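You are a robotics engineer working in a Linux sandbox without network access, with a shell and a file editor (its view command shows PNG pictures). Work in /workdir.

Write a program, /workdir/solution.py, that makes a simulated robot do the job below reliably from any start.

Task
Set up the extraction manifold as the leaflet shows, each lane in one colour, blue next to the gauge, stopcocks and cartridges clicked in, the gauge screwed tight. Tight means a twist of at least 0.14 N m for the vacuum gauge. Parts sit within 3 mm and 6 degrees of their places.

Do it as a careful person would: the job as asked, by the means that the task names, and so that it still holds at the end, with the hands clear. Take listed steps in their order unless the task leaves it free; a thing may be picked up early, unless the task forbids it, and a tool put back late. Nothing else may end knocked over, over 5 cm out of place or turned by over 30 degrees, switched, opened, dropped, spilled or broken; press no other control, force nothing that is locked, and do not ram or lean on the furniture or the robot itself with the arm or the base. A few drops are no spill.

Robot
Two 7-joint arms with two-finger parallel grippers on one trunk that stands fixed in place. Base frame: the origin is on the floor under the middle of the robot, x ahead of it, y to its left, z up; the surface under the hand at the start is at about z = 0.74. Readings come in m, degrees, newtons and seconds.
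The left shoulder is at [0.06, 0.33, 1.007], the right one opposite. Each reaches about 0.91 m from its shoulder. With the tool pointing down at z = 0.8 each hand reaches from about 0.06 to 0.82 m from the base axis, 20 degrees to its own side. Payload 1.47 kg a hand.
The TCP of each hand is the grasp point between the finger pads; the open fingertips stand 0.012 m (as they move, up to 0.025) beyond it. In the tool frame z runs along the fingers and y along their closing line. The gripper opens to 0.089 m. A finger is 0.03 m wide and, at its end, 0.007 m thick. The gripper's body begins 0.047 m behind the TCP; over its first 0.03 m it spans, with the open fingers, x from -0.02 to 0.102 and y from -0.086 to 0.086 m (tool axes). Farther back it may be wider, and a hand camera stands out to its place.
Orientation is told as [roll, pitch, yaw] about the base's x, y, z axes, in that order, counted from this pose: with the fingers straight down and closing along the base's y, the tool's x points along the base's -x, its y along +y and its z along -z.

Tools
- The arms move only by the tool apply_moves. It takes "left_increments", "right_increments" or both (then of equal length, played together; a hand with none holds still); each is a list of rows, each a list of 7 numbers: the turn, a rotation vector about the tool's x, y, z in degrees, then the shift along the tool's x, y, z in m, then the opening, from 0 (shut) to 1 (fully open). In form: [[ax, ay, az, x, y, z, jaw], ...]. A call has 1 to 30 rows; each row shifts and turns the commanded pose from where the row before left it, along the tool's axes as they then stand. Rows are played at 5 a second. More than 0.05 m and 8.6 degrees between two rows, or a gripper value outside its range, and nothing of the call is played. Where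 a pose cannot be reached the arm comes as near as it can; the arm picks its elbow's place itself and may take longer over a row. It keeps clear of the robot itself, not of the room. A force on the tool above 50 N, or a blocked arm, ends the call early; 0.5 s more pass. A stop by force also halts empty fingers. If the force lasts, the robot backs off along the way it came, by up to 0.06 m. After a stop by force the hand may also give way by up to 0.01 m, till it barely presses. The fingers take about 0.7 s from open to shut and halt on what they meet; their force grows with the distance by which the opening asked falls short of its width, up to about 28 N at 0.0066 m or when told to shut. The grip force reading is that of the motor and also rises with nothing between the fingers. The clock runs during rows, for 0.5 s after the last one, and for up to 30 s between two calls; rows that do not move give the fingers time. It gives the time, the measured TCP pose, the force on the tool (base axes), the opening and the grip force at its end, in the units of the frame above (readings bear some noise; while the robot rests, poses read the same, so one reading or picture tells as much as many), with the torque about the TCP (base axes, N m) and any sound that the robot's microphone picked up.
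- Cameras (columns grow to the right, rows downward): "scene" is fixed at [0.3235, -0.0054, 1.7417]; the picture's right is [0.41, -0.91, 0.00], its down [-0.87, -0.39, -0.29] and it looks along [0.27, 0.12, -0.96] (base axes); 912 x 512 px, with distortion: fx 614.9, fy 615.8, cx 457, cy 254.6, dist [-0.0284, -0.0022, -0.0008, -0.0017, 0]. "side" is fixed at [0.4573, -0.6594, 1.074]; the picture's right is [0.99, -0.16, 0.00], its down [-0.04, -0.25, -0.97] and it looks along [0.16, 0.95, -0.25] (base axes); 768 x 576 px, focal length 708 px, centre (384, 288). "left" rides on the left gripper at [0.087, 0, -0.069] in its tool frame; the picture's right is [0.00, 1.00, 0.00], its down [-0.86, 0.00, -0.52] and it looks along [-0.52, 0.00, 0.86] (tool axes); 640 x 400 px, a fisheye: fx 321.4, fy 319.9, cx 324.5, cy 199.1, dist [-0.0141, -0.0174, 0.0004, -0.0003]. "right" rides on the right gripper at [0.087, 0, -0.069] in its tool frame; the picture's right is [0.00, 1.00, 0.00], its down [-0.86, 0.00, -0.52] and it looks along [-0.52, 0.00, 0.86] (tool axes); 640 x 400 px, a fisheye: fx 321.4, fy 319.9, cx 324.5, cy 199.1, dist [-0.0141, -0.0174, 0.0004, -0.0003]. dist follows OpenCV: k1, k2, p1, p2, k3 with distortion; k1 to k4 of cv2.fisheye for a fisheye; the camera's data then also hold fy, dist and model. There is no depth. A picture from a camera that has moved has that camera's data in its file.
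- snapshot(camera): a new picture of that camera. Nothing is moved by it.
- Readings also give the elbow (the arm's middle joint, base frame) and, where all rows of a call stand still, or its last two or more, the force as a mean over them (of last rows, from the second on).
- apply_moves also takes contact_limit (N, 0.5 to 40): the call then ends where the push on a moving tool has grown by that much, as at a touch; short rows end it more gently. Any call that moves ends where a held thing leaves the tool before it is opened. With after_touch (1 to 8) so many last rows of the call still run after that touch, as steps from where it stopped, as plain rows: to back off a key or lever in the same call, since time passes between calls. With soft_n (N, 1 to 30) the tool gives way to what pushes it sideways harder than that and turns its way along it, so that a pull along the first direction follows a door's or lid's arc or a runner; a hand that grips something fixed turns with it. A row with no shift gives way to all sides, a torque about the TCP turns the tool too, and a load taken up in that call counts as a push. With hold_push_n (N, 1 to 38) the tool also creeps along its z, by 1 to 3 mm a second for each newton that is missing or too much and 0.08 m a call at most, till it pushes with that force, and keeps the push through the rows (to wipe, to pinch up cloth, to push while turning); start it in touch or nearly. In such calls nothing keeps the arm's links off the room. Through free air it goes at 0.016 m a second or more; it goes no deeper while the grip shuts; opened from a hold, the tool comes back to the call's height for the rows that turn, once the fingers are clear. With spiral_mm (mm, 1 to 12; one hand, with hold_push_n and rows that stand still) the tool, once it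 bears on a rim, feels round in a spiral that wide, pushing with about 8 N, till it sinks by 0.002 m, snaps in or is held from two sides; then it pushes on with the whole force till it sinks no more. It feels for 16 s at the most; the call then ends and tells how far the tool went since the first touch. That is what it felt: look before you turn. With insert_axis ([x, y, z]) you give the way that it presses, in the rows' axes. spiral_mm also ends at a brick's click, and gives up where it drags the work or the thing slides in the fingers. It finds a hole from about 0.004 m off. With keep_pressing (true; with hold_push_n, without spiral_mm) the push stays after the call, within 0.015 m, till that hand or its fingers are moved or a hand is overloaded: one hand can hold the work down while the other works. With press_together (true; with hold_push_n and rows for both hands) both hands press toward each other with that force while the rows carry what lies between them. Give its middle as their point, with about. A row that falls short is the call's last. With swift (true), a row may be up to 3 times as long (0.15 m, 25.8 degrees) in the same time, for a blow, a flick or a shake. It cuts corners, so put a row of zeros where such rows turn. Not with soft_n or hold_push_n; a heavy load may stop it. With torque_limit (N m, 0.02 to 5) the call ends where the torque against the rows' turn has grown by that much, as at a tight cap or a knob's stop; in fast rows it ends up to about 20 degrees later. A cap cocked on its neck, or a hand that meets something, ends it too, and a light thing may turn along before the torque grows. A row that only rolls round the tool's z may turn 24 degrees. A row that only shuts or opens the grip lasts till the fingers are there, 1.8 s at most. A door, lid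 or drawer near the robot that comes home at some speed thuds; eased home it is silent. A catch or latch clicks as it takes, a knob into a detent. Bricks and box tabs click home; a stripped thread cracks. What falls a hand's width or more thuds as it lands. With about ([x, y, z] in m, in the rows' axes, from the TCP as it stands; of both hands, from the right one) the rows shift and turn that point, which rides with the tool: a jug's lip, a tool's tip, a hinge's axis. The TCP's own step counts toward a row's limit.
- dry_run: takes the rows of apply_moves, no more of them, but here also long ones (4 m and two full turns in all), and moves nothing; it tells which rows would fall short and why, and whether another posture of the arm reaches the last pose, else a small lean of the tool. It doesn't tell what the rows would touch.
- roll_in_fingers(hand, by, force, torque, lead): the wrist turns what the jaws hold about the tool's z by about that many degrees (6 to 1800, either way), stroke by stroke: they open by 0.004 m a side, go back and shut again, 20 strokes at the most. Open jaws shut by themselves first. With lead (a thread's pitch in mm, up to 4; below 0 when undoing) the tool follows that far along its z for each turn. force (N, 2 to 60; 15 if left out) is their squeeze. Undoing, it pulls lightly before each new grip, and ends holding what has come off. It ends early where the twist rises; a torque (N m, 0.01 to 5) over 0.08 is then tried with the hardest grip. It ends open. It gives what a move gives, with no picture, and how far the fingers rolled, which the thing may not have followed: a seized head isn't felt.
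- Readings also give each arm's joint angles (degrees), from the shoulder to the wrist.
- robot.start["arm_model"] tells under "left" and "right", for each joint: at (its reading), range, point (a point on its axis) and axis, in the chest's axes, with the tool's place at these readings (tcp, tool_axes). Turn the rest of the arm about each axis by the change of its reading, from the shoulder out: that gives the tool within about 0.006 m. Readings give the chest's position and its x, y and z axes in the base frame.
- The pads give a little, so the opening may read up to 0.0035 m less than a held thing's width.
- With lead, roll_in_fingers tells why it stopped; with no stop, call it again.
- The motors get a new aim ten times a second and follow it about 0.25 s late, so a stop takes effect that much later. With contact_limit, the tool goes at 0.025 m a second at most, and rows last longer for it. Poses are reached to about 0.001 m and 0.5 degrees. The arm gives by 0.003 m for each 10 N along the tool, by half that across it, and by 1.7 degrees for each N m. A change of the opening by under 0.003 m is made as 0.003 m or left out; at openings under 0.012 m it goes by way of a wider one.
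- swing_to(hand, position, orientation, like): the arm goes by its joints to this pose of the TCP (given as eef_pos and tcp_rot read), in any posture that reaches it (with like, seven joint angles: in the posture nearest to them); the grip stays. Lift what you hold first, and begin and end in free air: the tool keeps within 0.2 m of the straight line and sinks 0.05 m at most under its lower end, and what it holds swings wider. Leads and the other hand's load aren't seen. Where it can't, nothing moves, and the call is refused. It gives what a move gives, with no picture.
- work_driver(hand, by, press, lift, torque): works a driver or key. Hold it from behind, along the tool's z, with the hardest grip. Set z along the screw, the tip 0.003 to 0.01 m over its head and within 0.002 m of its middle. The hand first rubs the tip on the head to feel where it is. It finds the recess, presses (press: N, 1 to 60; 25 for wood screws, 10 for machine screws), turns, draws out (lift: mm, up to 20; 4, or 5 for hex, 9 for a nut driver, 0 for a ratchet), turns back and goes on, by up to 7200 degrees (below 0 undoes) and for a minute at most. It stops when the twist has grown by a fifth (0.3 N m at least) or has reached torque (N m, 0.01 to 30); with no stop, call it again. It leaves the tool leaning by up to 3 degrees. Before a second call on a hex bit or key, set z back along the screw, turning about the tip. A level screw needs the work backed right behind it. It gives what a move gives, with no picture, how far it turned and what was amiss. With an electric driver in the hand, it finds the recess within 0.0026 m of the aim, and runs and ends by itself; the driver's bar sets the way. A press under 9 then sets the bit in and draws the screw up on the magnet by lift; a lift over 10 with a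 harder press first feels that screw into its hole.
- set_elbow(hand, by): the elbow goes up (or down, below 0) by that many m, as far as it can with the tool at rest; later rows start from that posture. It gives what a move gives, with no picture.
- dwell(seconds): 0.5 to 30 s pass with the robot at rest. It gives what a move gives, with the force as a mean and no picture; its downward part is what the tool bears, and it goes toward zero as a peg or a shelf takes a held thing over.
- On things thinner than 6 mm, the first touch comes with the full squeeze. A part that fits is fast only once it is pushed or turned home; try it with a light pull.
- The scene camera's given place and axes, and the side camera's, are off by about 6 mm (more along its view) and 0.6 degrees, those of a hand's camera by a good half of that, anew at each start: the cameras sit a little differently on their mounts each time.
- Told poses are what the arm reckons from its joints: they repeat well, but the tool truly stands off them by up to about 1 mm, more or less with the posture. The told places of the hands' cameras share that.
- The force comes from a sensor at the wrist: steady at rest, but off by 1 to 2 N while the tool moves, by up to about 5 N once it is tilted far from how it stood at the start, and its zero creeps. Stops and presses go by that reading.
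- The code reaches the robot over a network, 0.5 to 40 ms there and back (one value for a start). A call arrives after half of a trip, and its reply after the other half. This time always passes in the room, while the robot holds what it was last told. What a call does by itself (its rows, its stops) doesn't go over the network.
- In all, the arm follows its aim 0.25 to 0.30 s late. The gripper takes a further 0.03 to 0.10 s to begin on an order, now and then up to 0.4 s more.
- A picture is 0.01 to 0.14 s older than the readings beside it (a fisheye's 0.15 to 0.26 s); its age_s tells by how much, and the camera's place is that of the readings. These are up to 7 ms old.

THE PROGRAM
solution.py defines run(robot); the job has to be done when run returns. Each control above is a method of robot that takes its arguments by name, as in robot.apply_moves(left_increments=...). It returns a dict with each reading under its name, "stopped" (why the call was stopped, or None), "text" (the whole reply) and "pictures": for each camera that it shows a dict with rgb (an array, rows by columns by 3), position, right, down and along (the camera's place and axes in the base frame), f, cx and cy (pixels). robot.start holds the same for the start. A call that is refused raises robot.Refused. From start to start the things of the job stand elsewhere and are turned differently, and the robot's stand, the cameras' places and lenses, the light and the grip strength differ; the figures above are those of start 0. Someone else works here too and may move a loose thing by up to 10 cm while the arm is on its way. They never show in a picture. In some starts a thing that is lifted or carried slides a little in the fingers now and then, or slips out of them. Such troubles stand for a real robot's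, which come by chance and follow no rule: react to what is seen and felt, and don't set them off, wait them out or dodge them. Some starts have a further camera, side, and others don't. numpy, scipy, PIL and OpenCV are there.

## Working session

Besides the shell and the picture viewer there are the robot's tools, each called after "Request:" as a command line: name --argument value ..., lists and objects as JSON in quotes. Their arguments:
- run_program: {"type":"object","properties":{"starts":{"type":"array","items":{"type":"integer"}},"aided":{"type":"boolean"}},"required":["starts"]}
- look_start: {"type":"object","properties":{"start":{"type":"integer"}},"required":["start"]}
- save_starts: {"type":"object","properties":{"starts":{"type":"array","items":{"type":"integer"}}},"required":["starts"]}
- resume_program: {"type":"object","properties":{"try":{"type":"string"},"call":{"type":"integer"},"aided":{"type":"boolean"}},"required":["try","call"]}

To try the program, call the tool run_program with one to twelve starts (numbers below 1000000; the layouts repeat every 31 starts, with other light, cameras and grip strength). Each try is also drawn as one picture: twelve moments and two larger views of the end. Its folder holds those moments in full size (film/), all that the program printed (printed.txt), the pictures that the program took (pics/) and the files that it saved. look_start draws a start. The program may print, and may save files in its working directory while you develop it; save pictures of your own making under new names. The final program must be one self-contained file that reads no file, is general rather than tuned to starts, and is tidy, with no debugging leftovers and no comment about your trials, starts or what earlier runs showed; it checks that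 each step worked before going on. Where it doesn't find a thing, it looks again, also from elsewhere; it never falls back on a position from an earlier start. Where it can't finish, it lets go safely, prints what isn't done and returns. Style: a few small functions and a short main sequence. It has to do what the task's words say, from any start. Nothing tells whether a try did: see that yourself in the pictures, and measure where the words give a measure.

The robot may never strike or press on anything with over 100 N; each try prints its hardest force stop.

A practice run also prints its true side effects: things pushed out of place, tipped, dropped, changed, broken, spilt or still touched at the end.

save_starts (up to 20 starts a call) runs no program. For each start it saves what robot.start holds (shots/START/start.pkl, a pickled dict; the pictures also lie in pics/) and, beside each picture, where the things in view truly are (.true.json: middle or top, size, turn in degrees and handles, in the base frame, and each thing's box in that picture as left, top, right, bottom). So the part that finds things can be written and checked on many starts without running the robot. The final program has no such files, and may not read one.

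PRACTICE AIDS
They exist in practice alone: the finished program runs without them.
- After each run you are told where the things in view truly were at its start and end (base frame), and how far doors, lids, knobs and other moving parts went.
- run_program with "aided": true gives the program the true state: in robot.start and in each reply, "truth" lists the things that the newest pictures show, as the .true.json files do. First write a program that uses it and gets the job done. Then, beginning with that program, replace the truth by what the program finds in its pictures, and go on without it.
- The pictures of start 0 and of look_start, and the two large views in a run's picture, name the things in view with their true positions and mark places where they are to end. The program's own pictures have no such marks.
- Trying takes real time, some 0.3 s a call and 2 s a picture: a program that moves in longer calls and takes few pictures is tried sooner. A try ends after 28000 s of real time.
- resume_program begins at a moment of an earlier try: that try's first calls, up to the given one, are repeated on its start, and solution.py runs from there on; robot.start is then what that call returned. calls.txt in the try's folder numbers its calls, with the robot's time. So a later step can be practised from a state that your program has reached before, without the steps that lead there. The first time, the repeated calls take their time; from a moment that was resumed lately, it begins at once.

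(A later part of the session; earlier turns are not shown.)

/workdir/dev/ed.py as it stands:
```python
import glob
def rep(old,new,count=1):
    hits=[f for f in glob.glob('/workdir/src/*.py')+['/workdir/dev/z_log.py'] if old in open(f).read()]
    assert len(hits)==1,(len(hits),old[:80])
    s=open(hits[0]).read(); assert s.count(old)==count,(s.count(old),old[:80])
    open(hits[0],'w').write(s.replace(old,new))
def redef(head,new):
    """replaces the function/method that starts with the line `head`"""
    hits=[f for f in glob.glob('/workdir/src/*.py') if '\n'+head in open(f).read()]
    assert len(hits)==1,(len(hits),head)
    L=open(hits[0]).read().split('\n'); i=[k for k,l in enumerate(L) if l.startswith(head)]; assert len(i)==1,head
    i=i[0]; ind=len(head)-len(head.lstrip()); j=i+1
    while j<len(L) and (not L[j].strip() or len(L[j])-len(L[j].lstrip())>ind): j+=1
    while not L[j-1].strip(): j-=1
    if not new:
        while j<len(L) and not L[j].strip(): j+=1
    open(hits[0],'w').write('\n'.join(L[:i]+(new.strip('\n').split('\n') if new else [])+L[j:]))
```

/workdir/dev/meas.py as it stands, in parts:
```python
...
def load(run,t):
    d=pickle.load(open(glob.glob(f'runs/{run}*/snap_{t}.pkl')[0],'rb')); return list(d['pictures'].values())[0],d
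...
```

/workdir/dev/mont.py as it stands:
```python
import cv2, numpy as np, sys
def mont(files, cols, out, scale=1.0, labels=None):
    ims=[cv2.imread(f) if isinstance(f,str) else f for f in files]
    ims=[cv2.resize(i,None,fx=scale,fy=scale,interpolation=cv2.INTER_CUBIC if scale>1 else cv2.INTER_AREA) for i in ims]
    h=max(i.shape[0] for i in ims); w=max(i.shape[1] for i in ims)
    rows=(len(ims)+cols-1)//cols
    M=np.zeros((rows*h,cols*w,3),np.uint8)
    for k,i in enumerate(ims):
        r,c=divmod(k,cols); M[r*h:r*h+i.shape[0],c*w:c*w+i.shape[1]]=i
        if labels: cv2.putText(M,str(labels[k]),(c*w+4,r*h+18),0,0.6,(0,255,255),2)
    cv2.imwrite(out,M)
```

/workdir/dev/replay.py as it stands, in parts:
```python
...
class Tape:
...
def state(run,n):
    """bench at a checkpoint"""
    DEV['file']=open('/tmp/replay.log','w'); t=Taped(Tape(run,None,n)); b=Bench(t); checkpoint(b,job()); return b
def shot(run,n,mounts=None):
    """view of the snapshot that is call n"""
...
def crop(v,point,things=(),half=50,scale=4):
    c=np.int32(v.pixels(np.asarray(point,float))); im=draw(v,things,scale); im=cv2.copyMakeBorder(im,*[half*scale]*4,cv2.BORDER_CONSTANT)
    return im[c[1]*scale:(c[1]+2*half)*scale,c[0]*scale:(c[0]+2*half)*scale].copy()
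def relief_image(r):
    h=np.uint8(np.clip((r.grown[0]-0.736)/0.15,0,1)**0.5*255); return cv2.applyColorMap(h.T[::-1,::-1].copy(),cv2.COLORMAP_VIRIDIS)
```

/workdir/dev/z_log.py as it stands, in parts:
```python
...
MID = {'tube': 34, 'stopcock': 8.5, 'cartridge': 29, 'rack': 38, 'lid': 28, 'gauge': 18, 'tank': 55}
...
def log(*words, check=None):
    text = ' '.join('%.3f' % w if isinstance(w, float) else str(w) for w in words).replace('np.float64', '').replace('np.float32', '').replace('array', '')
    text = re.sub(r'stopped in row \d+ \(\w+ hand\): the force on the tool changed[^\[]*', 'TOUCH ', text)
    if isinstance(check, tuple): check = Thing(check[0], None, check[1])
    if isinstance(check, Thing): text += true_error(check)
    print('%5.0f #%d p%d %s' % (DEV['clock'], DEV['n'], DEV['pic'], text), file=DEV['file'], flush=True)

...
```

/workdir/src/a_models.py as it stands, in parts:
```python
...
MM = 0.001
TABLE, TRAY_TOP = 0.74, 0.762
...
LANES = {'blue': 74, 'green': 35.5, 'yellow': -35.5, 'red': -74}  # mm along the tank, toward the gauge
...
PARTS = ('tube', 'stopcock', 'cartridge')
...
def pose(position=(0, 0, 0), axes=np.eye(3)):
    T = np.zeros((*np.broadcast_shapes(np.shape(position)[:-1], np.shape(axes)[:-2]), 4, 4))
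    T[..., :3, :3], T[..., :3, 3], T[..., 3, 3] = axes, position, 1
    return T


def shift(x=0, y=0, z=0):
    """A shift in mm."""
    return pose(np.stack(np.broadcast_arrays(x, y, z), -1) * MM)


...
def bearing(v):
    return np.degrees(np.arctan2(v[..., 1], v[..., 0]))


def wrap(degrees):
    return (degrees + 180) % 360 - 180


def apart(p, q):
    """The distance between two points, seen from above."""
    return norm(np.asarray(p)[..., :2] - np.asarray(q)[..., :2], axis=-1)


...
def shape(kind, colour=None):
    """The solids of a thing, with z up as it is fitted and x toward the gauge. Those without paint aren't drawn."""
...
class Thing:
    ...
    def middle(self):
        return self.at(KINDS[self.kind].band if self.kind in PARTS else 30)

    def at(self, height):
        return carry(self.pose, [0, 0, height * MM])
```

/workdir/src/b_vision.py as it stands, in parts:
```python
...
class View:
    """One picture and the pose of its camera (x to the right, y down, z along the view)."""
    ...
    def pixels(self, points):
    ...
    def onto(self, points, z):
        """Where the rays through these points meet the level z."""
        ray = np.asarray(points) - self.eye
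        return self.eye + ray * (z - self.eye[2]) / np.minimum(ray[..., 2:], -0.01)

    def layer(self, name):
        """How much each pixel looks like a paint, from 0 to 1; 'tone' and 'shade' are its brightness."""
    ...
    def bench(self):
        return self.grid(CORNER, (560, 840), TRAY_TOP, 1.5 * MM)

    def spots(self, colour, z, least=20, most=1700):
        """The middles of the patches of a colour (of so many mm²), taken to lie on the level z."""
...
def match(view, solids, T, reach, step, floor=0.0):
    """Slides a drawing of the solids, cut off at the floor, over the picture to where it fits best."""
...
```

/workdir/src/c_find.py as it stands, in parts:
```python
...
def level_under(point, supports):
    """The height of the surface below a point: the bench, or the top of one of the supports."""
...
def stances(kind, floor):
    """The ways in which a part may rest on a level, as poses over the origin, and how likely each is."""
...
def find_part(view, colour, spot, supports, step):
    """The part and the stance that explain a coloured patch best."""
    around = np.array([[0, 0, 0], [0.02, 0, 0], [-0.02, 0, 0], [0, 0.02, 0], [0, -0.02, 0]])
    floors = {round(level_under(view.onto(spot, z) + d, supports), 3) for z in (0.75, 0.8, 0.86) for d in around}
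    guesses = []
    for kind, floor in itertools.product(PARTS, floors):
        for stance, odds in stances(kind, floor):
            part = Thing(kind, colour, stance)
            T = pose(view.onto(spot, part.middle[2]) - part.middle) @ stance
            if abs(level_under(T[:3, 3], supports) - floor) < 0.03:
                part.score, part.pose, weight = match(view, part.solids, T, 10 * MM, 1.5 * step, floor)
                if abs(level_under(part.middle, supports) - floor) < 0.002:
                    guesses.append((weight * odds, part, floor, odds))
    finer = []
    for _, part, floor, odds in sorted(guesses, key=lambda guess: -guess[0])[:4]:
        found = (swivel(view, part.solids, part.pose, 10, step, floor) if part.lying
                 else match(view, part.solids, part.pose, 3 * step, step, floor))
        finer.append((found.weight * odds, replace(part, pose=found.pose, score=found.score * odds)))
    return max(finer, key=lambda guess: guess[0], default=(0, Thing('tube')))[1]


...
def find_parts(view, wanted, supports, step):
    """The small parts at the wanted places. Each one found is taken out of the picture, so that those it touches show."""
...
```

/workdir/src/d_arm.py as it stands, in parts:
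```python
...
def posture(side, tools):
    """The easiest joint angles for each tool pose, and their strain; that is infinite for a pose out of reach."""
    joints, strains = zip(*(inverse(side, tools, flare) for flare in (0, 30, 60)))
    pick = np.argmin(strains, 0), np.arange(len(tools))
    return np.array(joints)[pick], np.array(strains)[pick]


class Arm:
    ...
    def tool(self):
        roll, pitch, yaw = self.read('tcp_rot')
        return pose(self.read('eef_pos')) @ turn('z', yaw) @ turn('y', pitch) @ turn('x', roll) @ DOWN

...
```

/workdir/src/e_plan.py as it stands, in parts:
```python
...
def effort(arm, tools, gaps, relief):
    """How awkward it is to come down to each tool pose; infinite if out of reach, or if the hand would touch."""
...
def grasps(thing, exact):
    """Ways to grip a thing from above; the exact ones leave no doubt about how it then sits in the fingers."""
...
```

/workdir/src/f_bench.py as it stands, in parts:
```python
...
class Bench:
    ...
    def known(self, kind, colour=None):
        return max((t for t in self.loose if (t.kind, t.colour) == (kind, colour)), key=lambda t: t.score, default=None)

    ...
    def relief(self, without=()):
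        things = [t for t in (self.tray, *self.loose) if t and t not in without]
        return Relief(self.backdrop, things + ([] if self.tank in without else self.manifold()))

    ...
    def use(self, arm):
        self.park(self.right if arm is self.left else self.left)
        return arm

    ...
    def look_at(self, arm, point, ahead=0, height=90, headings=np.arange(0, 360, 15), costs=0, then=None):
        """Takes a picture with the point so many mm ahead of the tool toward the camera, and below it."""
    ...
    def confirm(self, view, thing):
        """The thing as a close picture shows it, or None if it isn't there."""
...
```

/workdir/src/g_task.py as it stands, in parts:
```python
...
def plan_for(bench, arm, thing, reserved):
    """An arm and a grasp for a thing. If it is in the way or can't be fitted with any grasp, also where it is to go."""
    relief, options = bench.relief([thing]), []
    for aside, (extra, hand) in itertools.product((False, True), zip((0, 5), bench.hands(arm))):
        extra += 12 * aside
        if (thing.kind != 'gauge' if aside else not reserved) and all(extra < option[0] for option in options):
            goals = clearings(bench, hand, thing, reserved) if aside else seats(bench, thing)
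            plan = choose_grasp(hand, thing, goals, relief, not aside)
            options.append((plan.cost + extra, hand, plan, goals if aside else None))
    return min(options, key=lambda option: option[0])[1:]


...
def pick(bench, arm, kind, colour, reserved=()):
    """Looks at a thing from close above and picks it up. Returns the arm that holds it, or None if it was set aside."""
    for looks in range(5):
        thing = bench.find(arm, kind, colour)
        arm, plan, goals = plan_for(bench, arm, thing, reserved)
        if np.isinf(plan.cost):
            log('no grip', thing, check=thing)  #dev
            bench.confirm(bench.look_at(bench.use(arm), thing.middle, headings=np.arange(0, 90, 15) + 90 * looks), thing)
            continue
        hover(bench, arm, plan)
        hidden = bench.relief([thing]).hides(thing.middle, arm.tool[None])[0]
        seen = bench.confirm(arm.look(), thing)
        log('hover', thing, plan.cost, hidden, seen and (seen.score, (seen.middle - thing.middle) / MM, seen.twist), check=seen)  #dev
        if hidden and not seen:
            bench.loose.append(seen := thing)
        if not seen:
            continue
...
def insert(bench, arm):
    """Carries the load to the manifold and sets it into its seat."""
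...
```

```bash
cd /workdir && cat > dev/lg.sh <<'E'
#!/bin/bash
# lg.sh RUN [from-regex] [n] [width]
f=$(ls /workdir/runs/$1*/log.txt | head -1)
awk -v pat="${2:-.}" 'go || $0 ~ pat {go=1; print}' $f | grep -v "survey\|descended" | sed -E 's/([0-9]\.[0-9]{3})[0-9]+/\1/g; s/(-?[1-9][0-9]*\.[0-9])[0-9]+/\1/g; s/ +/ /g; s/ None//g; s/\[ /[/g; s/ \]/]/g; s/stopped in row.*measured one/SANK/; s/the //g; s/np.int64//' | cut -c1-${4:-150} | head -${3:-80}
E
dev/lg.sh 018_start34 "===== the green stopcock" 42; grep -B3 REFUSED runs/018_start34/log.txt | cut -c1-120
```

```text
 435 #230 p37 ===== green stopcock
 435 #230 p37 no grip green stopcock [err [-0.5 0.1 1.5]]
 444 #236 p39 hover green stopcock 12.4 False ((0.867), ([0.843, -1.2, 0.]), 80) [err [0.6 -1.4 0.9]]
 444 #236 p39 plan right 10.9 aside 0.043 [-0.3 0.9 -0.2] [0.1 -0.2 -1.]
 448 #238 p39 TROUBLE fingers met something on their way to green stopcock
 464 #249 p41 inspect green stopcock 0.547 0.007 1.0 0.011 [-1.6 -3.6 0.] [err [-236.6 12.4 122.] yaw -124.8]
 464 #249 p41 no grip green stopcock [err [-0.3 0.1 1.5]]
 468 #252 p42 no grip green stopcock [err [-0. -1.1 0.9]]
 474 #258 p44 hover green stopcock 12.6 False ((0.874), ([0.494, -0.672, 0.]), 80) [err [0.7 -1.4 0.9]]
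 474 #258 p44 plan right 14.8 aside 0.037 [-0.3 0.9 -0.2] [0. -0.2 -1.]
 481 #261 p44 gripped green stopcock 0.031 0.031 0.037
 482 #262 p44 lifted 0.031 [err [0.3 -1.4 0.8]]
 489 #266 p44 put down [-0.606 -0.87 0.1] [err [0.6 -0.1 0.9]]
 494 #271 p45 hover green stopcock 5.5 False ((0.898), ([-1.2 , -0.355, 0.]), 80) [err [-0.7 -0.5 0.9]]
 494 #271 p45 plan right 5.6 aside 0.043 [-0.4 0.9 -0.2] [0.1 -0.2 -1.]
 501 #274 p45 gripped green stopcock 0.031 0.031 0.043
 502 #275 p45 lifted 0.031 [err [0.5 -0.2 0.2] tilt 92]
 505 #277 p45 put down [0.124 0.75 -0.201] [err [-0.4 -1.1 0.9] tilt 92]
 510 #282 p46 hover green stopcock 5.5 False ((0.880), ([-0.243, 0.392, 0.]), 80) [err [0.4 -0.7 0.9]]
 510 #282 p46 plan right 5.6 aside 0.043 [-0.3 0.9 -0.2] [0.1 -0.2 -1.]
 517 #285 p46 gripped green stopcock 0.031 0.031 0.043
 518 #286 p46 lifted 0.031 [err [0.3 -0.6 -0.4] tilt 94]
 520 #288 p46 put down [-0.307 0.372 -0.8] [err [0.6 -1.1 -0.1] tilt 94]
 525 #293 p47 hover green stopcock 5.5 False ((0.889), ([-1.0, 0.85 , 0.]), 80) [err [-0.5 -0.3 0.9]]
 525 #293 p47 plan right 5.6 aside 0.043 [-0.4 0.9 -0.2] [0.1 -0.2 -1.]
 532 #296 p47 gripped green stopcock 0.031 0.031 0.043
 534 #297 p47 lifted 0.031 [err [0.6 -0.5 0.3] tilt 88]
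 536 #299 p47 put down [0.15 0.08 -0.201] [err [-0.4 -0.1 -0.1] tilt 88]
 539 #301 p47 TROUBLE there is no good grip for green stopcock
 554 #312 p49 inspect green stopcock 0.535 0.007 1.0 0.011 [-1.9 -3.7 0.] [err [88. -89.7 122.] yaw -125.4]
 559 #317 p50 hover green stopcock 5.8 False ((0.781), ([-0.136, -2.2, 0.]), 80) [err [0.4 -0.4 0.9]]
 559 #317 p50 plan right 5.4 aside 0.032 [-0.9 -0.3 -0.2] [0.2 0.1 -1.]
 566 #320 p50 gripped green stopcock 0.020 0.020 0.032
 567 #321 p50 lifted 0.020 [err [0.3 0.6 -0.2] tilt 91]
 570 #323 p50 put down [-0.575 -0.177 -0.1] [err [1.5 0.3 -0.1]]
 575 #328 p51 hover green stopcock 2.7 False ((0.791), ([0.06 , -0.221, 0.]), 80) [err [0.4 0. -0.1]]
 575 #328 p51 plan right 2.6 aside 0.032 [-1. -0. -0.] [0. 0. -1.]
 581 #331 p51 gripped green stopcock 0.020 0.020 0.032
 582 #332 p51 lifted 0.020 [err [1.1 0.2 0.1]]
 585 #334 p51 put down [-0.107 0.036 0.102] [err [1.5 0.3 -0.1]]
 590 #339 p52 hover green stopcock 2.5 False ((0.853), ([-0.441, 0.177, 0.]), 80) [err [1.1 -0.5 0.9]]
 590 #339 p52 plan right 2.6 aside 0.032 [-1. 0. -0.] [0. -0. -1.]
  255 #168 p29 descended [ 0.566 -0.005  1.092] None
  257 #169 p29 gripped the lid 0.022 0.022 0.034
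  258 #170 p29 lifted 0.022 [err [-2.4  1.2 -0.7] yaw 0.3]
  260 #172 p29 REFUSED swing_to it found no way there; nothing moved
```

```bash
cd /workdir && dev/lg.sh 018_start40 "===== the green stopcock" 36
```

```text
 395 #207 p34 ===== green stopcock
 399 #211 p35 hover green stopcock 2.7 False ((0.651), ([-4.7, 17.2 , 0.]), 80) [err [-104.3 -149.5 -24.1]]
 399 #211 p35 plan right 2.4 direct 0.032 [0.3 -1. -0.] [-0. 0. -1.]
 404 #214 p35 gripped green stopcock 0.015 0.020 0.032
 406 #215 p35 lifted 0.015 [err [-104.6 -149.8 -1.2]]
 410 #220 p36 measure stopcock 4 4 4 [0.572 0.693 0.601] [err [1.5 -1.2 0.6] yaw 0.2]
 417 #225 p36 lower [0.409 -0.009 24.0] TOUCH [0. 1. 1.1] [err [-257.2 -78.5 97.] yaw -1.8]
 418 #226 p36 lower [0.309 -0.109 23.9] TOUCH [-0.1 0.8 1.5] [err [-257.2 -78.5 97.] yaw -1.8]
 435 #227 p36 text: ['right tool went since first touch: [0.001, 0.000, -0.000]']
 435 #227 p36 lower [1.4 0.691 23.6] [-6.2 3.2 9.] [err [-257.2 -78.5 97.] yaw -1.8]
 441 #232 p37 measure stopcock 4 4 4 [1.5 -0.017 0.411] [err [1.3 -2.7 0.4] yaw 0.1]
 448 #237 p37 lower [0.481 0.589 23.5] TOUCH [0.1 0.7 0.6] [err [-257.4 -80.1 97.] yaw -1.9]
 449 #238 p37 lower [0.181 0.389 23.4] TOUCH [0. 0.4 1.4] [err [-257.4 -80.1 97.] yaw -1.9]
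 467 #239 p37 text: ['right tool went since first touch: [0.001, 0.002, 0.0]']
 467 #239 p37 lower [1.4 2.5 23.4] [-6.1 -4.6 11.1] [err [-257.4 -80.1 97.] yaw -1.9]
 468 #240 p37 TROUBLE green stopcock does not go into its seat
 477 #246 p37 put down [-0.201 -0.051 -0.105] [err [-152.5 -165. -20.2]]
 491 #255 p39 inspect green stopcock 0.563 0.008 1.1 0.012 [-1.8 1.1 0.] [err [-253.9 -78.3 97.] yaw 83.3]
 494 #258 p40 hover green stopcock 5.0 False ((0.659), ([-1.9, -1.0, 0.]), (179.4)) [err [0.9 -1.4 0.5] yaw -0.5]
 494 #258 p40 plan right 4.4 direct 0.025 [-0.9 0.3 -0.2] [0.2 -0. -1.]
 501 #261 p40 gripped green stopcock 0.013 0.013 0.025
 502 #262 p40 lifted 0.013 [err [0.2 -1.8 -0.3] yaw -0.4]
 505 #265 p41 measure stopcock 4 4 4 [-0.835 -2.5 1.2] [err [0.8 -0.9 1.2] yaw 0.1]
 510 #269 p41 lower [0.471 0.556 0.702] TOUCH [-0.2 0.3 0.6] [err [0.1 -1.8 -1.] yaw -0.4]
 516 #274 p42 inspect green stopcock 1.2 0.017 1.0 0.011 [0.967 0.637 0.] [err [4.4 -0.7 -1.] yaw 75.1]
 516 #274 p42 handle 284.3 281.2 -75.7 [err [1.1 -1. -1.] yaw -3.7]
 521 #278 p42 turn 0 -11.2 0.013 [err [1.1 -1. -1.] yaw -3.7]
 525 #280 p42 press [0.43 -0.033 0.89] [-7.8 -5.9 18.9] heard: snap
 530 #285 p43 inspect green stopcock 1.0 0.014 0.876 0.009 [-0.65 -0.392 0.] [err [3.8 -1.1 0.] yaw 86.1]
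 530 #285 p43 FITTED green stopcock [err [0.4 -0.7 0.] yaw -3.9]
 530 #285 p43 ===== yellow stopcock
 530 #285 p43 no grip yellow stopcock [err [1.9 -1.9 0.9]]
 534 #288 p44 no grip yellow stopcock [err [-0.2 -2.5 0.9]]
 534 #288 p44 TROUBLE a place is out of right arm's reach
 549 #297 p46 inspect yellow stopcock 0.639 0.009 1.3 0.014 [-1.5 0.588 0.] [err [-336.7 -25.3 122.] yaw -33.5]
 549 #297 p46 no grip yellow stopcock [err [-2.2 -2.1 1.5]]
```

```bash
cd /workdir && dev/lg.sh 018_start38 "===== the yellow stopcock" 60
```

```text
 477 #268 p39 ===== yellow stopcock
 483 #272 p40 hover yellow stopcock 9.6 False ((0.770), ([2.2, -0.576, 0.]), 80) [err [1.4 -1.1 -0.1]]
 483 #272 p40 plan right 9.3 aside 0.037 [-0.6 -0.7 -0.3] [0.2 0.3 -0.9]
 489 #275 p40 gripped yellow stopcock 0.013 0.025 0.037
 491 #276 p40 lifted 0.013 [err [4. 6.8 3.9] tilt 101]
 498 #279 p40 put down [-0.284 0.575 0.2] [err [6.7 -5.8 3.8] tilt 100]
 504 #284 p41 hover yellow stopcock 5.6 False ((0.923), ([-11.4, 3.6, 0.]), 80) [err [-0.3 -1.2 0.9]]
 504 #284 p41 plan right 5.3 aside 0.043 [0.7 0.7 -0.2] [-0.1 -0.1 -1.]
 510 #287 p41 gripped yellow stopcock 0.031 0.031 0.043
 512 #288 p41 lifted 0.031 [err [-0.3 -1.4 0.3] tilt 88]
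 515 #290 p41 put down [0.268 0.246 0.101] [err [-0.5 -1.7 0.9] tilt 88]
 520 #295 p42 hover yellow stopcock 5.0 False ((0.903), ([0.347, 0.167, 0.]), 80) [err [-0.2 -1.5 0.9]]
 520 #295 p42 plan right 5.0 aside 0.043 [0. 1. -0.2] [-0. -0.2 -1.]
 526 #298 p42 gripped yellow stopcock 0.031 0.031 0.043
 527 #299 p42 lifted 0.031 [err [0.3 -1.8 -0.5] tilt 93]
 529 #301 p42 put down [0.301 0.57 -0.493] [err [0.5 -2.7 -0.1] tilt 93]
 534 #306 p43 hover yellow stopcock 5.0 False ((0.887), ([-0.335, 1.5, 0.]), 80) [err [0.2 -1.2 0.9]]
 534 #306 p43 plan right 5.0 aside 0.043 [0. 1. -0.2] [-0. -0.2 -1.]
 540 #309 p43 gripped yellow stopcock 0.031 0.031 0.043
 541 #310 p43 lifted 0.031 [err [0.7 -0.6 0.4] tilt 88]
 544 #312 p43 put down [0.32 0.111 -0.4] [err [-0.5 -1.7 -0.1] tilt 88]
 546 #314 p43 TROUBLE there is no good grip for yellow stopcock
 564 #325 p45 inspect yellow stopcock 0.639 0.009 1.2 0.014 [-0.05 -0.132 0.] [err [-97.8 -136.2 122.] yaw 13.0]
 568 #329 p46 hover yellow stopcock 5.7 False ((0.892), ([1.3, -0.754, 0.]), 80) [err [-0. -1.8 0.9]]
 568 #329 p46 plan right 5.1 aside 0.043 [0. 1. -0.2] [-0. -0.2 -1.]
 574 #332 p46 gripped yellow stopcock 0.031 0.031 0.043
 575 #333 p46 lifted 0.031 [err [0.9 -1.2 0.7]]
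 578 #335 p46 put down [0.171 0.504 0.1] [err [0.5 -1.7 0.9]]
 584 #340 p47 hover yellow stopcock 8.8 False ((0.931), ([0.813, 1.6, 0.]), 80) [err [1.2 -0.1 0.9]]
 584 #340 p47 plan right 6.2 direct 0.026 [-1. -0. -0.] [0. 0. -1.]
 592 #343 p47 gripped yellow stopcock 0.020 0.020 0.026
 593 #344 p47 lifted 0.020 [err [1.6 -0.2 -0.2]]
 598 #349 p48 measure stopcock 3 3 3 [-0.387 -0.203 1.3] [err [1.9 2. 1.3] yaw 0.1]
 606 #354 p48 lower [0.086 -0.04 6.6] TOUCH [-1.9 -1.7 0.7] [err [0.6 0.6 -5.] yaw 3.1]
 608 #355 p48 lower [0.086 -0.04 2.3] TOUCH [-1.7 -1.6 2.3] [err [0.6 0.6 -1.] yaw 3.1]
 617 #362 p49 inspect yellow stopcock 0.966 0.013 0.988 0.011 [0.283 -0.437 0.] [err [4.2 -0.9 -1.] yaw -161.9]
 617 #362 p49 handle 165.0 159.8 165.0 [err [0.9 -0.5 -1.] yaw -2.1]
 626 #366 p49 turn 180 110.1 0.013 [err [0.9 0.5 -1.] yaw -2.1]
 638 #372 p50 inspect yellow stopcock 1.4 0.021 1.1 0.012 [0.423 -0.291 0.] [err [-1.3 3.8 -1.] yaw 87.1]
 638 #372 p50 handle 270.0 275.3 -90.0 [err [-0.3 0.6 -1.] yaw 2.5]
 644 #376 p50 turn 0 -5.3 0.013 [err [-0.3 0.6 -1.] yaw 2.5]
 648 #378 p50 press [0.405 -0.042 0.89] [-8.4 -6.6 19.8] heard: snap
 654 #383 p51 inspect yellow stopcock 1.4 0.020 1.0 0.012 [0.012 -0.137 0.] [err [-0.3 3.7 0.] yaw 93.1]
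 654 #383 p51 FITTED yellow stopcock [err [0.4 0.4 0.] yaw 3.1]
 654 #383 p51 ===== blue stopcock
 654 #383 p51 no grip blue stopcock [err [-2. 2.8 1.5]]
 657 #386 p52 no grip blue stopcock [err [-0.3 0.1 0.9]]
 668 #393 p54 no grip blue stopcock [err [-1.9 2.9 1.5]]
 676 #397 p55 no grip blue stopcock [err [-0.7 0.8 0.9]]
 683 #401 p56 no grip blue stopcock [err [-0.8 0.7 0.9]]
 687 #406 p57 TROUBLE blue stopcock could not be picked up
 702 #415 p59 inspect blue stopcock 0.617 0.009 1.2 0.013 [-1.2 -1.1 0.] [err [-82.1 33.1 122.] yaw 161.8]
 702 #415 p59 no grip blue stopcock [err [-1.9 2.9 1.5]]
 704 #418 p60 no grip blue stopcock [err [-0.5 0.2 0.9]]
 713 #425 p62 no grip blue stopcock [err [-1.9 2.9 1.5]]
 721 #429 p63 no grip blue stopcock [err [-0.3 1.5 0.9]]
 730 #434 p64 no grip blue stopcock [err [-0.8 0.5 0.9]]
 734 #439 p65 TROUBLE blue stopcock could not be picked up
 748 #448 p67 inspect blue stopcock 0.613 0.009 1.2 0.013 [-1.2 -1.3 0.] [err [-82.1 33. 122.] yaw 161.8]
 748 #448 p67 no grip blue stopcock [err [-1.9 2.9 1.5]]
```

```bash
cd /workdir/dev && grep -n "survey" ../runs/018_start40/log.txt | cut -c1-700 | head -3; cat > v12.py <<'E'
from replay import *
b=state('018_start40',207)
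for t in b.loose: print(t,t.middle,t.lying,round(float(t.score),2))
b=state('018_start40',285)
t=b.known('stopcock','yellow'); relief=b.relief([t])
for arm in (b.right,b.left):
    tools,widths,gaps,costs=map(np.array,zip(*grasps(t,False)))
    e=effort(arm,tools,gaps,relief); print(len(e),np.isfinite(e).sum(),np.isfinite(posture(arm.side,tools)[1]).sum(),np.isfinite(posture(arm.side,shift(z=90)@tools)[1]).sum())
im=relief_image(b.relief())
v=shot('018_start40',211)
cv2.imwrite('/workdir/view/a.png',np.hstack([cv2.resize(im,None,fx=400/im.shape[0],fy=400/im.shape[0]),v.picture['rgb'][...,::-1],shot('018_start40',288).picture['rgb'][...,::-1]]))
E
python3 v12.py
```

```text
2:    6 #3 p1 survey the rack@[0.457 0.219 0.77 ] the lid@[0.527 0.451 0.77 ] the gauge@[ 0.528 -0.002  0.792] the blue cartridge@[ 0.863 -0.112  0.749] the blue stopcock@[0.578 0.039 0.772] the blue tube@[ 0.624 -0.042  0.805] the green cartridge@[ 0.559 -0.121  0.749] the green stopcock@[0.67  0.039 0.772] the yellow stopcock@[0.753 0.053 0.746] the yellow cartridge@[ 0.669 -0.001  0.793] the yellow tube@[0.822 0.232 0.748] the yellow tube@[ 0.578 -0.042  0.805] the red cartridge@[ 0.656 -0.139  0.749] the red stopcock@[ 0.672 -0.127  0.746] the red tube@[ 0.671 -0.042  0.805] tank 0.75 tray 0.79 [err [-22.4  -5.4   0. ] yaw 1.5]
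5:   23 #14 p5 survey the rack@[0.457 0.219 0.77 ] the lid@[0.527 0.451 0.77 ] the gauge@[ 0.528 -0.002  0.792] the blue cartridge@[ 0.863 -0.112  0.749] the blue stopcock@[0.578 0.039 0.772] the blue tube@[ 0.624 -0.042  0.805] the green cartridge@[ 0.559 -0.121  0.749] the green stopcock@[0.67  0.039 0.772] the green tube@[ 0.717 -0.041  0.805] the yellow stopcock@[0.753 0.053 0.746] the yellow cartridge@[ 0.669 -0.001  0.793] the yellow tube@[0.822 0.232 0.748] the yellow tube@[ 0.578 -0.042  0.805] the red cartridge@[ 0.656 -0.139  0.749] the red stopcock@[ 0.673 -0.127  0.746] the red tube@[ 0.671 -0.042  0.805] tank 0.75 tray 0.79 [err [-22.4  -5.4   0. ] yaw 1.5]
114:  484 #251 p38 survey the blue cartridge@[ 0.883 -0.106  0.749] the blue stopcock@[0.598 0.044 0.772] the green cartridge@[ 0.541 -0.121  0.749] the green stopcock@[0.69  0.045 0.772] the yellow stopcock@[0.773 0.059 0.746] the yellow cartridge@[0.69  0.005 0.793] the yellow tube@[0.843 0.238 0.748] the red cartridge@[ 0.677 -0.133  0.749] the red stopcock@[ 0.693 -0.121  0.746] tank 0.85 tray 0.90 [err [ 3.3 -2.1  0. ] yaw 0.3]
the yellow tube [0.843 0.238 0.748] True 0.21
the yellow stopcock [0.774 0.058 0.746] True 0.64
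the blue stopcock [0.597 0.044 0.772] False 0.73
the green stopcock [ 0.582 -0.124  0.746] True 0.59
the green stopcock [0.689 0.044 0.772] False 0.58
the blue cartridge [ 0.882 -0.108  0.749] True 0.9
the yellow cartridge [0.688 0.004 0.793] False 0.93
the red cartridge [ 0.675 -0.134  0.749] True 0.53
the red stopcock [ 0.691 -0.13   0.746] True 0.46
512 0 20 22
512 0 88 78
```

View /workdir/view/a.png

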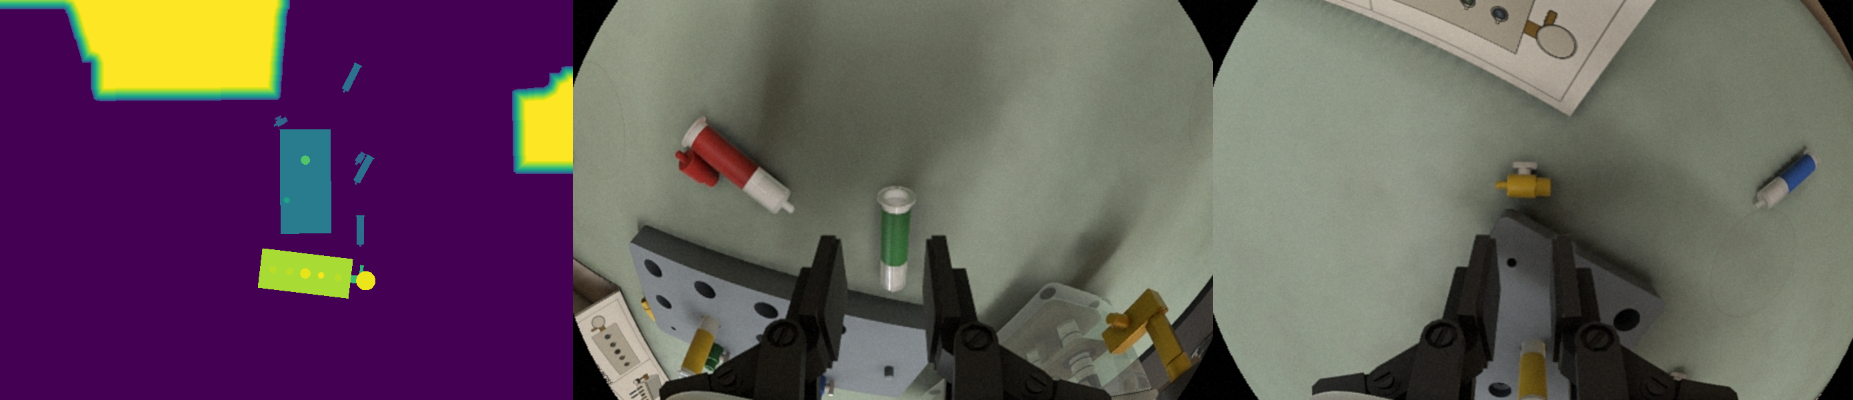

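```bash
cd /workdir/dev && cat > v13.py <<'E'
from replay import *
b=state('018_start40',207)
v=shot('018_start40',211); p=np.array([0.577,-0.111,0.748])
sp=[q for q in v.spots('green',TRAY_TOP+0.01) if apart(v.onto(q,p[2]),p)<0.04]; print(sp)
for kind in PARTS:
    res=[]
    for stance,odds in stances(kind,TABLE):
        part=Thing(kind,'green',stance); T=pose(v.onto(sp[0],part.middle[2])-part.middle)@stance
        m=match(v,part.solids,T,10*MM,1.05*MM,TABLE); res.append((round(m.weight*odds*1000),round(float(m.score),2),round(bearing(stance[:3,2])),round(level_under(T[:3,3],[b.tray]),3)))
    print(kind,sorted(res)[::-1][:3])
cc=np.int32(v.pixels(p)); sl=np.s_[cc[1]-70:cc[1]+70,cc[0]-70:cc[0]+70]
cv2.imwrite('/workdir/view/a.png',np.hstack([crop(v,p,half=70,scale=3),cv2.cvtColor(cv2.resize(np.uint8(v.layer('green')[sl]*255),None,fx=3,fy=3),cv2.COLOR_GRAY2BGR)]))
E
python3 v13.py
```

```text
[array([ 0.582, -0.127,  0.772])]
tube [(92, 0.59, 180, 0.74), (90, 0.58, 30, 0.74), (89, 0.57, -150, 0.74)]
stopcock [(134, 0.71, 90, 0.74), (133, 0.71, 120, 0.74), (130, 0.7, -60, 0.74)]
cartridge [(102, 0.41, -60, 0.74), (102, 0.4, 120, 0.74), (85, 0.34, -90, 0.74)]
```

View /workdir/view/a.png

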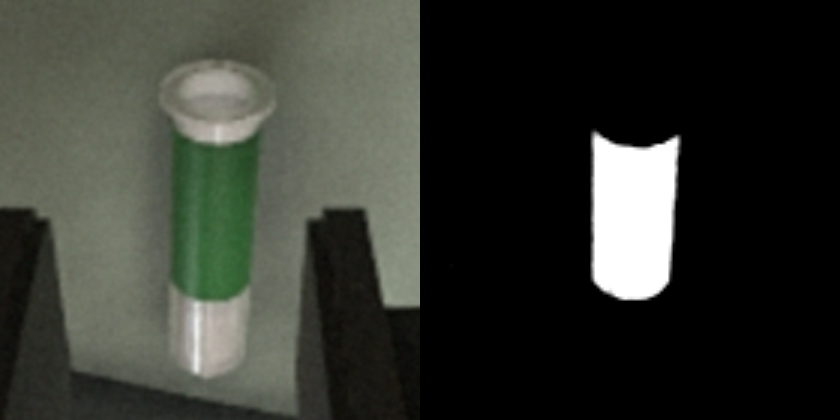

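```bash
cd /workdir && cat dev/fake.py && python3 - <<'E'
import sys; sys.path.insert(0,'dev')
from ed import *
rep("""    finer = []
    for _, part, floor, odds in sorted(guesses, key=lambda guess: -guess[0])[:4]:
""","""    guesses.sort(key=lambda guess: -guess[0])
    finer = []
    for _, part, floor, odds in [g for kind in PARTS for g in [g for g in guesses if g[1].kind == kind][:4]]:
""")
rep("""            bench.confirm(bench.look_at(bench.use(arm), thing.middle, headings=np.arange(0, 90, 15) + 90 * looks), thing)
""","""            sides = np.abs(wrap(np.arange(0, 360, 15) - 90 * looks)) / 20
            bench.confirm(bench.look_at(bench.use(arm), thing.middle, costs=sides), thing)
""")
rep("extra += 12 * aside","extra += 25 * aside")
E
cd dev; cat > rt.py <<'E'
"""regression test of part recognition on taped hand pictures"""
from replay import *
import collections
def cases(pat,most=3):
    C=collections.Counter()
    for d in sorted(glob.glob(f'/workdir/runs/{pat}*')):
        run=os.path.basename(d); last=sorted(glob.glob(d+'/state_*.pkl'),key=lambda f:int(f.split('_')[-1][:-4]))
        if not last or not os.path.exists(d+'/tape.pkl'): continue
        st=pickle.load(open(last[-1],'rb')); t=Tape(run); prev=None
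        for i,(name,k,r) in enumerate(t.tape):
            if isinstance(r,str): continue
            if name!='snapshot': prev=r; continue
            cam=k['camera']
            if cam=='scene' or prev is None: continue
            a=Arm(t,cam); a.reply=prev; camera=a.tool@st['mounts'][cam=='right']; v=None
            for x in r.get('truth',[]):
                w=x['name'].split(); p=np.array(x['centre'])
                if w[0] in LANES and (p[2]<0.756 or abs(p[2]-{'tube':0.78,'stopcock':0.7705,'cartridge':0.781}[w[-1]])<0.002) and C[run,x['name']]<most:
                    v=v or View(r['pictures'][cam],camera); px=v.pixels(p)
                    if 0.12<norm(p-v.eye)<0.3 and 130<px[0]<510 and 40<px[1]<215 and apart(p,a.tool[:3,3])<0.12:
                        C[run,x['name']]+=1; yield run,i+1+t.base,View(r['pictures'][cam],camera),x,Thing('tray',None,st['tray'])
if __name__=='__main__':
    n=0; ims=[]; labs=[]; t0=time.time()
    for run,call,v,x,tray in cases(sys.argv[1],int(sys.argv[2])):
        w=x['name'].split(); p=np.array(x['centre']); n+=1
        parts=[t for t in find_parts(v,lambda q:apart(v.onto(q,p[2]),p)<0.035 and v.layer(w[0])[tuple(np.int32(v.pixels(q))[::-1].clip(0,399))]>=0,[tray],0.7*MM) if t.colour==w[0]]
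        good=[t for t in parts if t.kind==w[-1] and norm(t.at(MID[t.kind])-p)<0.007]
        if not good or len(parts)>1:
            print(run,call,x['name'],x['centre'],x['tilt'],'BAD' if not good else 'more',[(t.kind,t.lying,round(float(t.score),2),((t.at(MID[t.kind])-p)/MM).round()) for t in parts],flush=True)
            ims.append(crop(v,p,parts,half=50,scale=2)); labs.append(str(call))
    print(n,len(ims),'%.1f s each'%((time.time()-t0)/n)); mont(ims[:36],9,'/workdir/view/a.png',1,labs[:36])
E
python3 rt.py '01[68]' 2
```

```text
from replay import *
import json
class Fake:
    def __init__(s,n): s.start=pickle.load(open(f'/workdir/shots/{n}/start.pkl','rb'))
def truth(n):
    T={}
    for f in sorted(glob.glob(f'/workdir/shots/{n}/pics/*.true.json')):
        T.update({t['name']:t for t in json.load(open(f))['things']})
    return T
def true_bench(n):
    DEV['file']=open('/tmp/replay.log','w')
    r=Fake(n); b=Bench(r); T=truth(n)
    pic=r.start['pictures']['scene']; v=View(pic,pose(pic['position'],np.array([pic['right'],pic['down'],pic['along']]).T))
    t=T['manifold tank']; b.tank=Thing('tank',None,flat(*t['centre'][:2],TABLE,t['yaw'])@shift(-24))
    t_x=t['centre'][0]
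    g=T['vacuum gauge']; b.loose=[Thing('gauge',None,flat(*g['centre'][:2],TRAY_TOP,0),1)]
    yaw=g['yaw']+90
    b.tray=Thing('tray',None,flat(*g['centre'][:2],TABLE,yaw)@shift(85))
    for k,nm in (('rack','tube rack'),('lid','manifold lid')): b.loose.append(Thing(k,None,flat(*T[nm]['centre'][:2],TABLE,T[nm]['yaw']),1))
    for c in LANES:
        for k in PARTS:
            t=T.get(c+' '+NAMES.get(k,k))
            if not t: continue
            if t['tilt']<5: P=flat(*t['centre'][:2],TABLE+KINDS[k].stowed*MM,t['yaw']-90); tw=0 if k=='stopcock' else None
            else: P=flat(*t['centre'][:2],0,t['yaw']-90)@laid(k,TABLE)@shift(z=-MID[k]); tw=80 if k=='stopcock' else None
            if k=='stopcock': P=P@turn('z',tw)@shift(-3.35)@turn('z',-tw)
            b.loose.append(Thing(k,c,P,1,tw))
    b.backdrop=find_backdrop(v,[b.tray,*b.loose,b.tank])
    b.backdrop[:,:int((t_x+0.07-CORNER[0])/Relief.CELL)]=TABLE-0.004
    for a in (b.left,b.right):
        a.reply=dict(r.start); a.reply[a.name+'_joint angles']=posture(a.side,aimed([0.5,0.1*a.side,0.95],0)[None])[0][0]
    return b
016_start4 65 red stopcock [0.645, -0.169, 0.746] 90 BAD [('tube', np.True_, 0.51, array([  4., -21.,   2.]))]
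018_start40 211 red cartridge [0.665, -0.126, 0.748] 89 more [('cartridge', np.True_, 0.82, array([ 1., -1.,  1.])), ('stopcock', np.True_, 0.73, array([33.,  6., -2.]))]
158 2 0.4 s each
```

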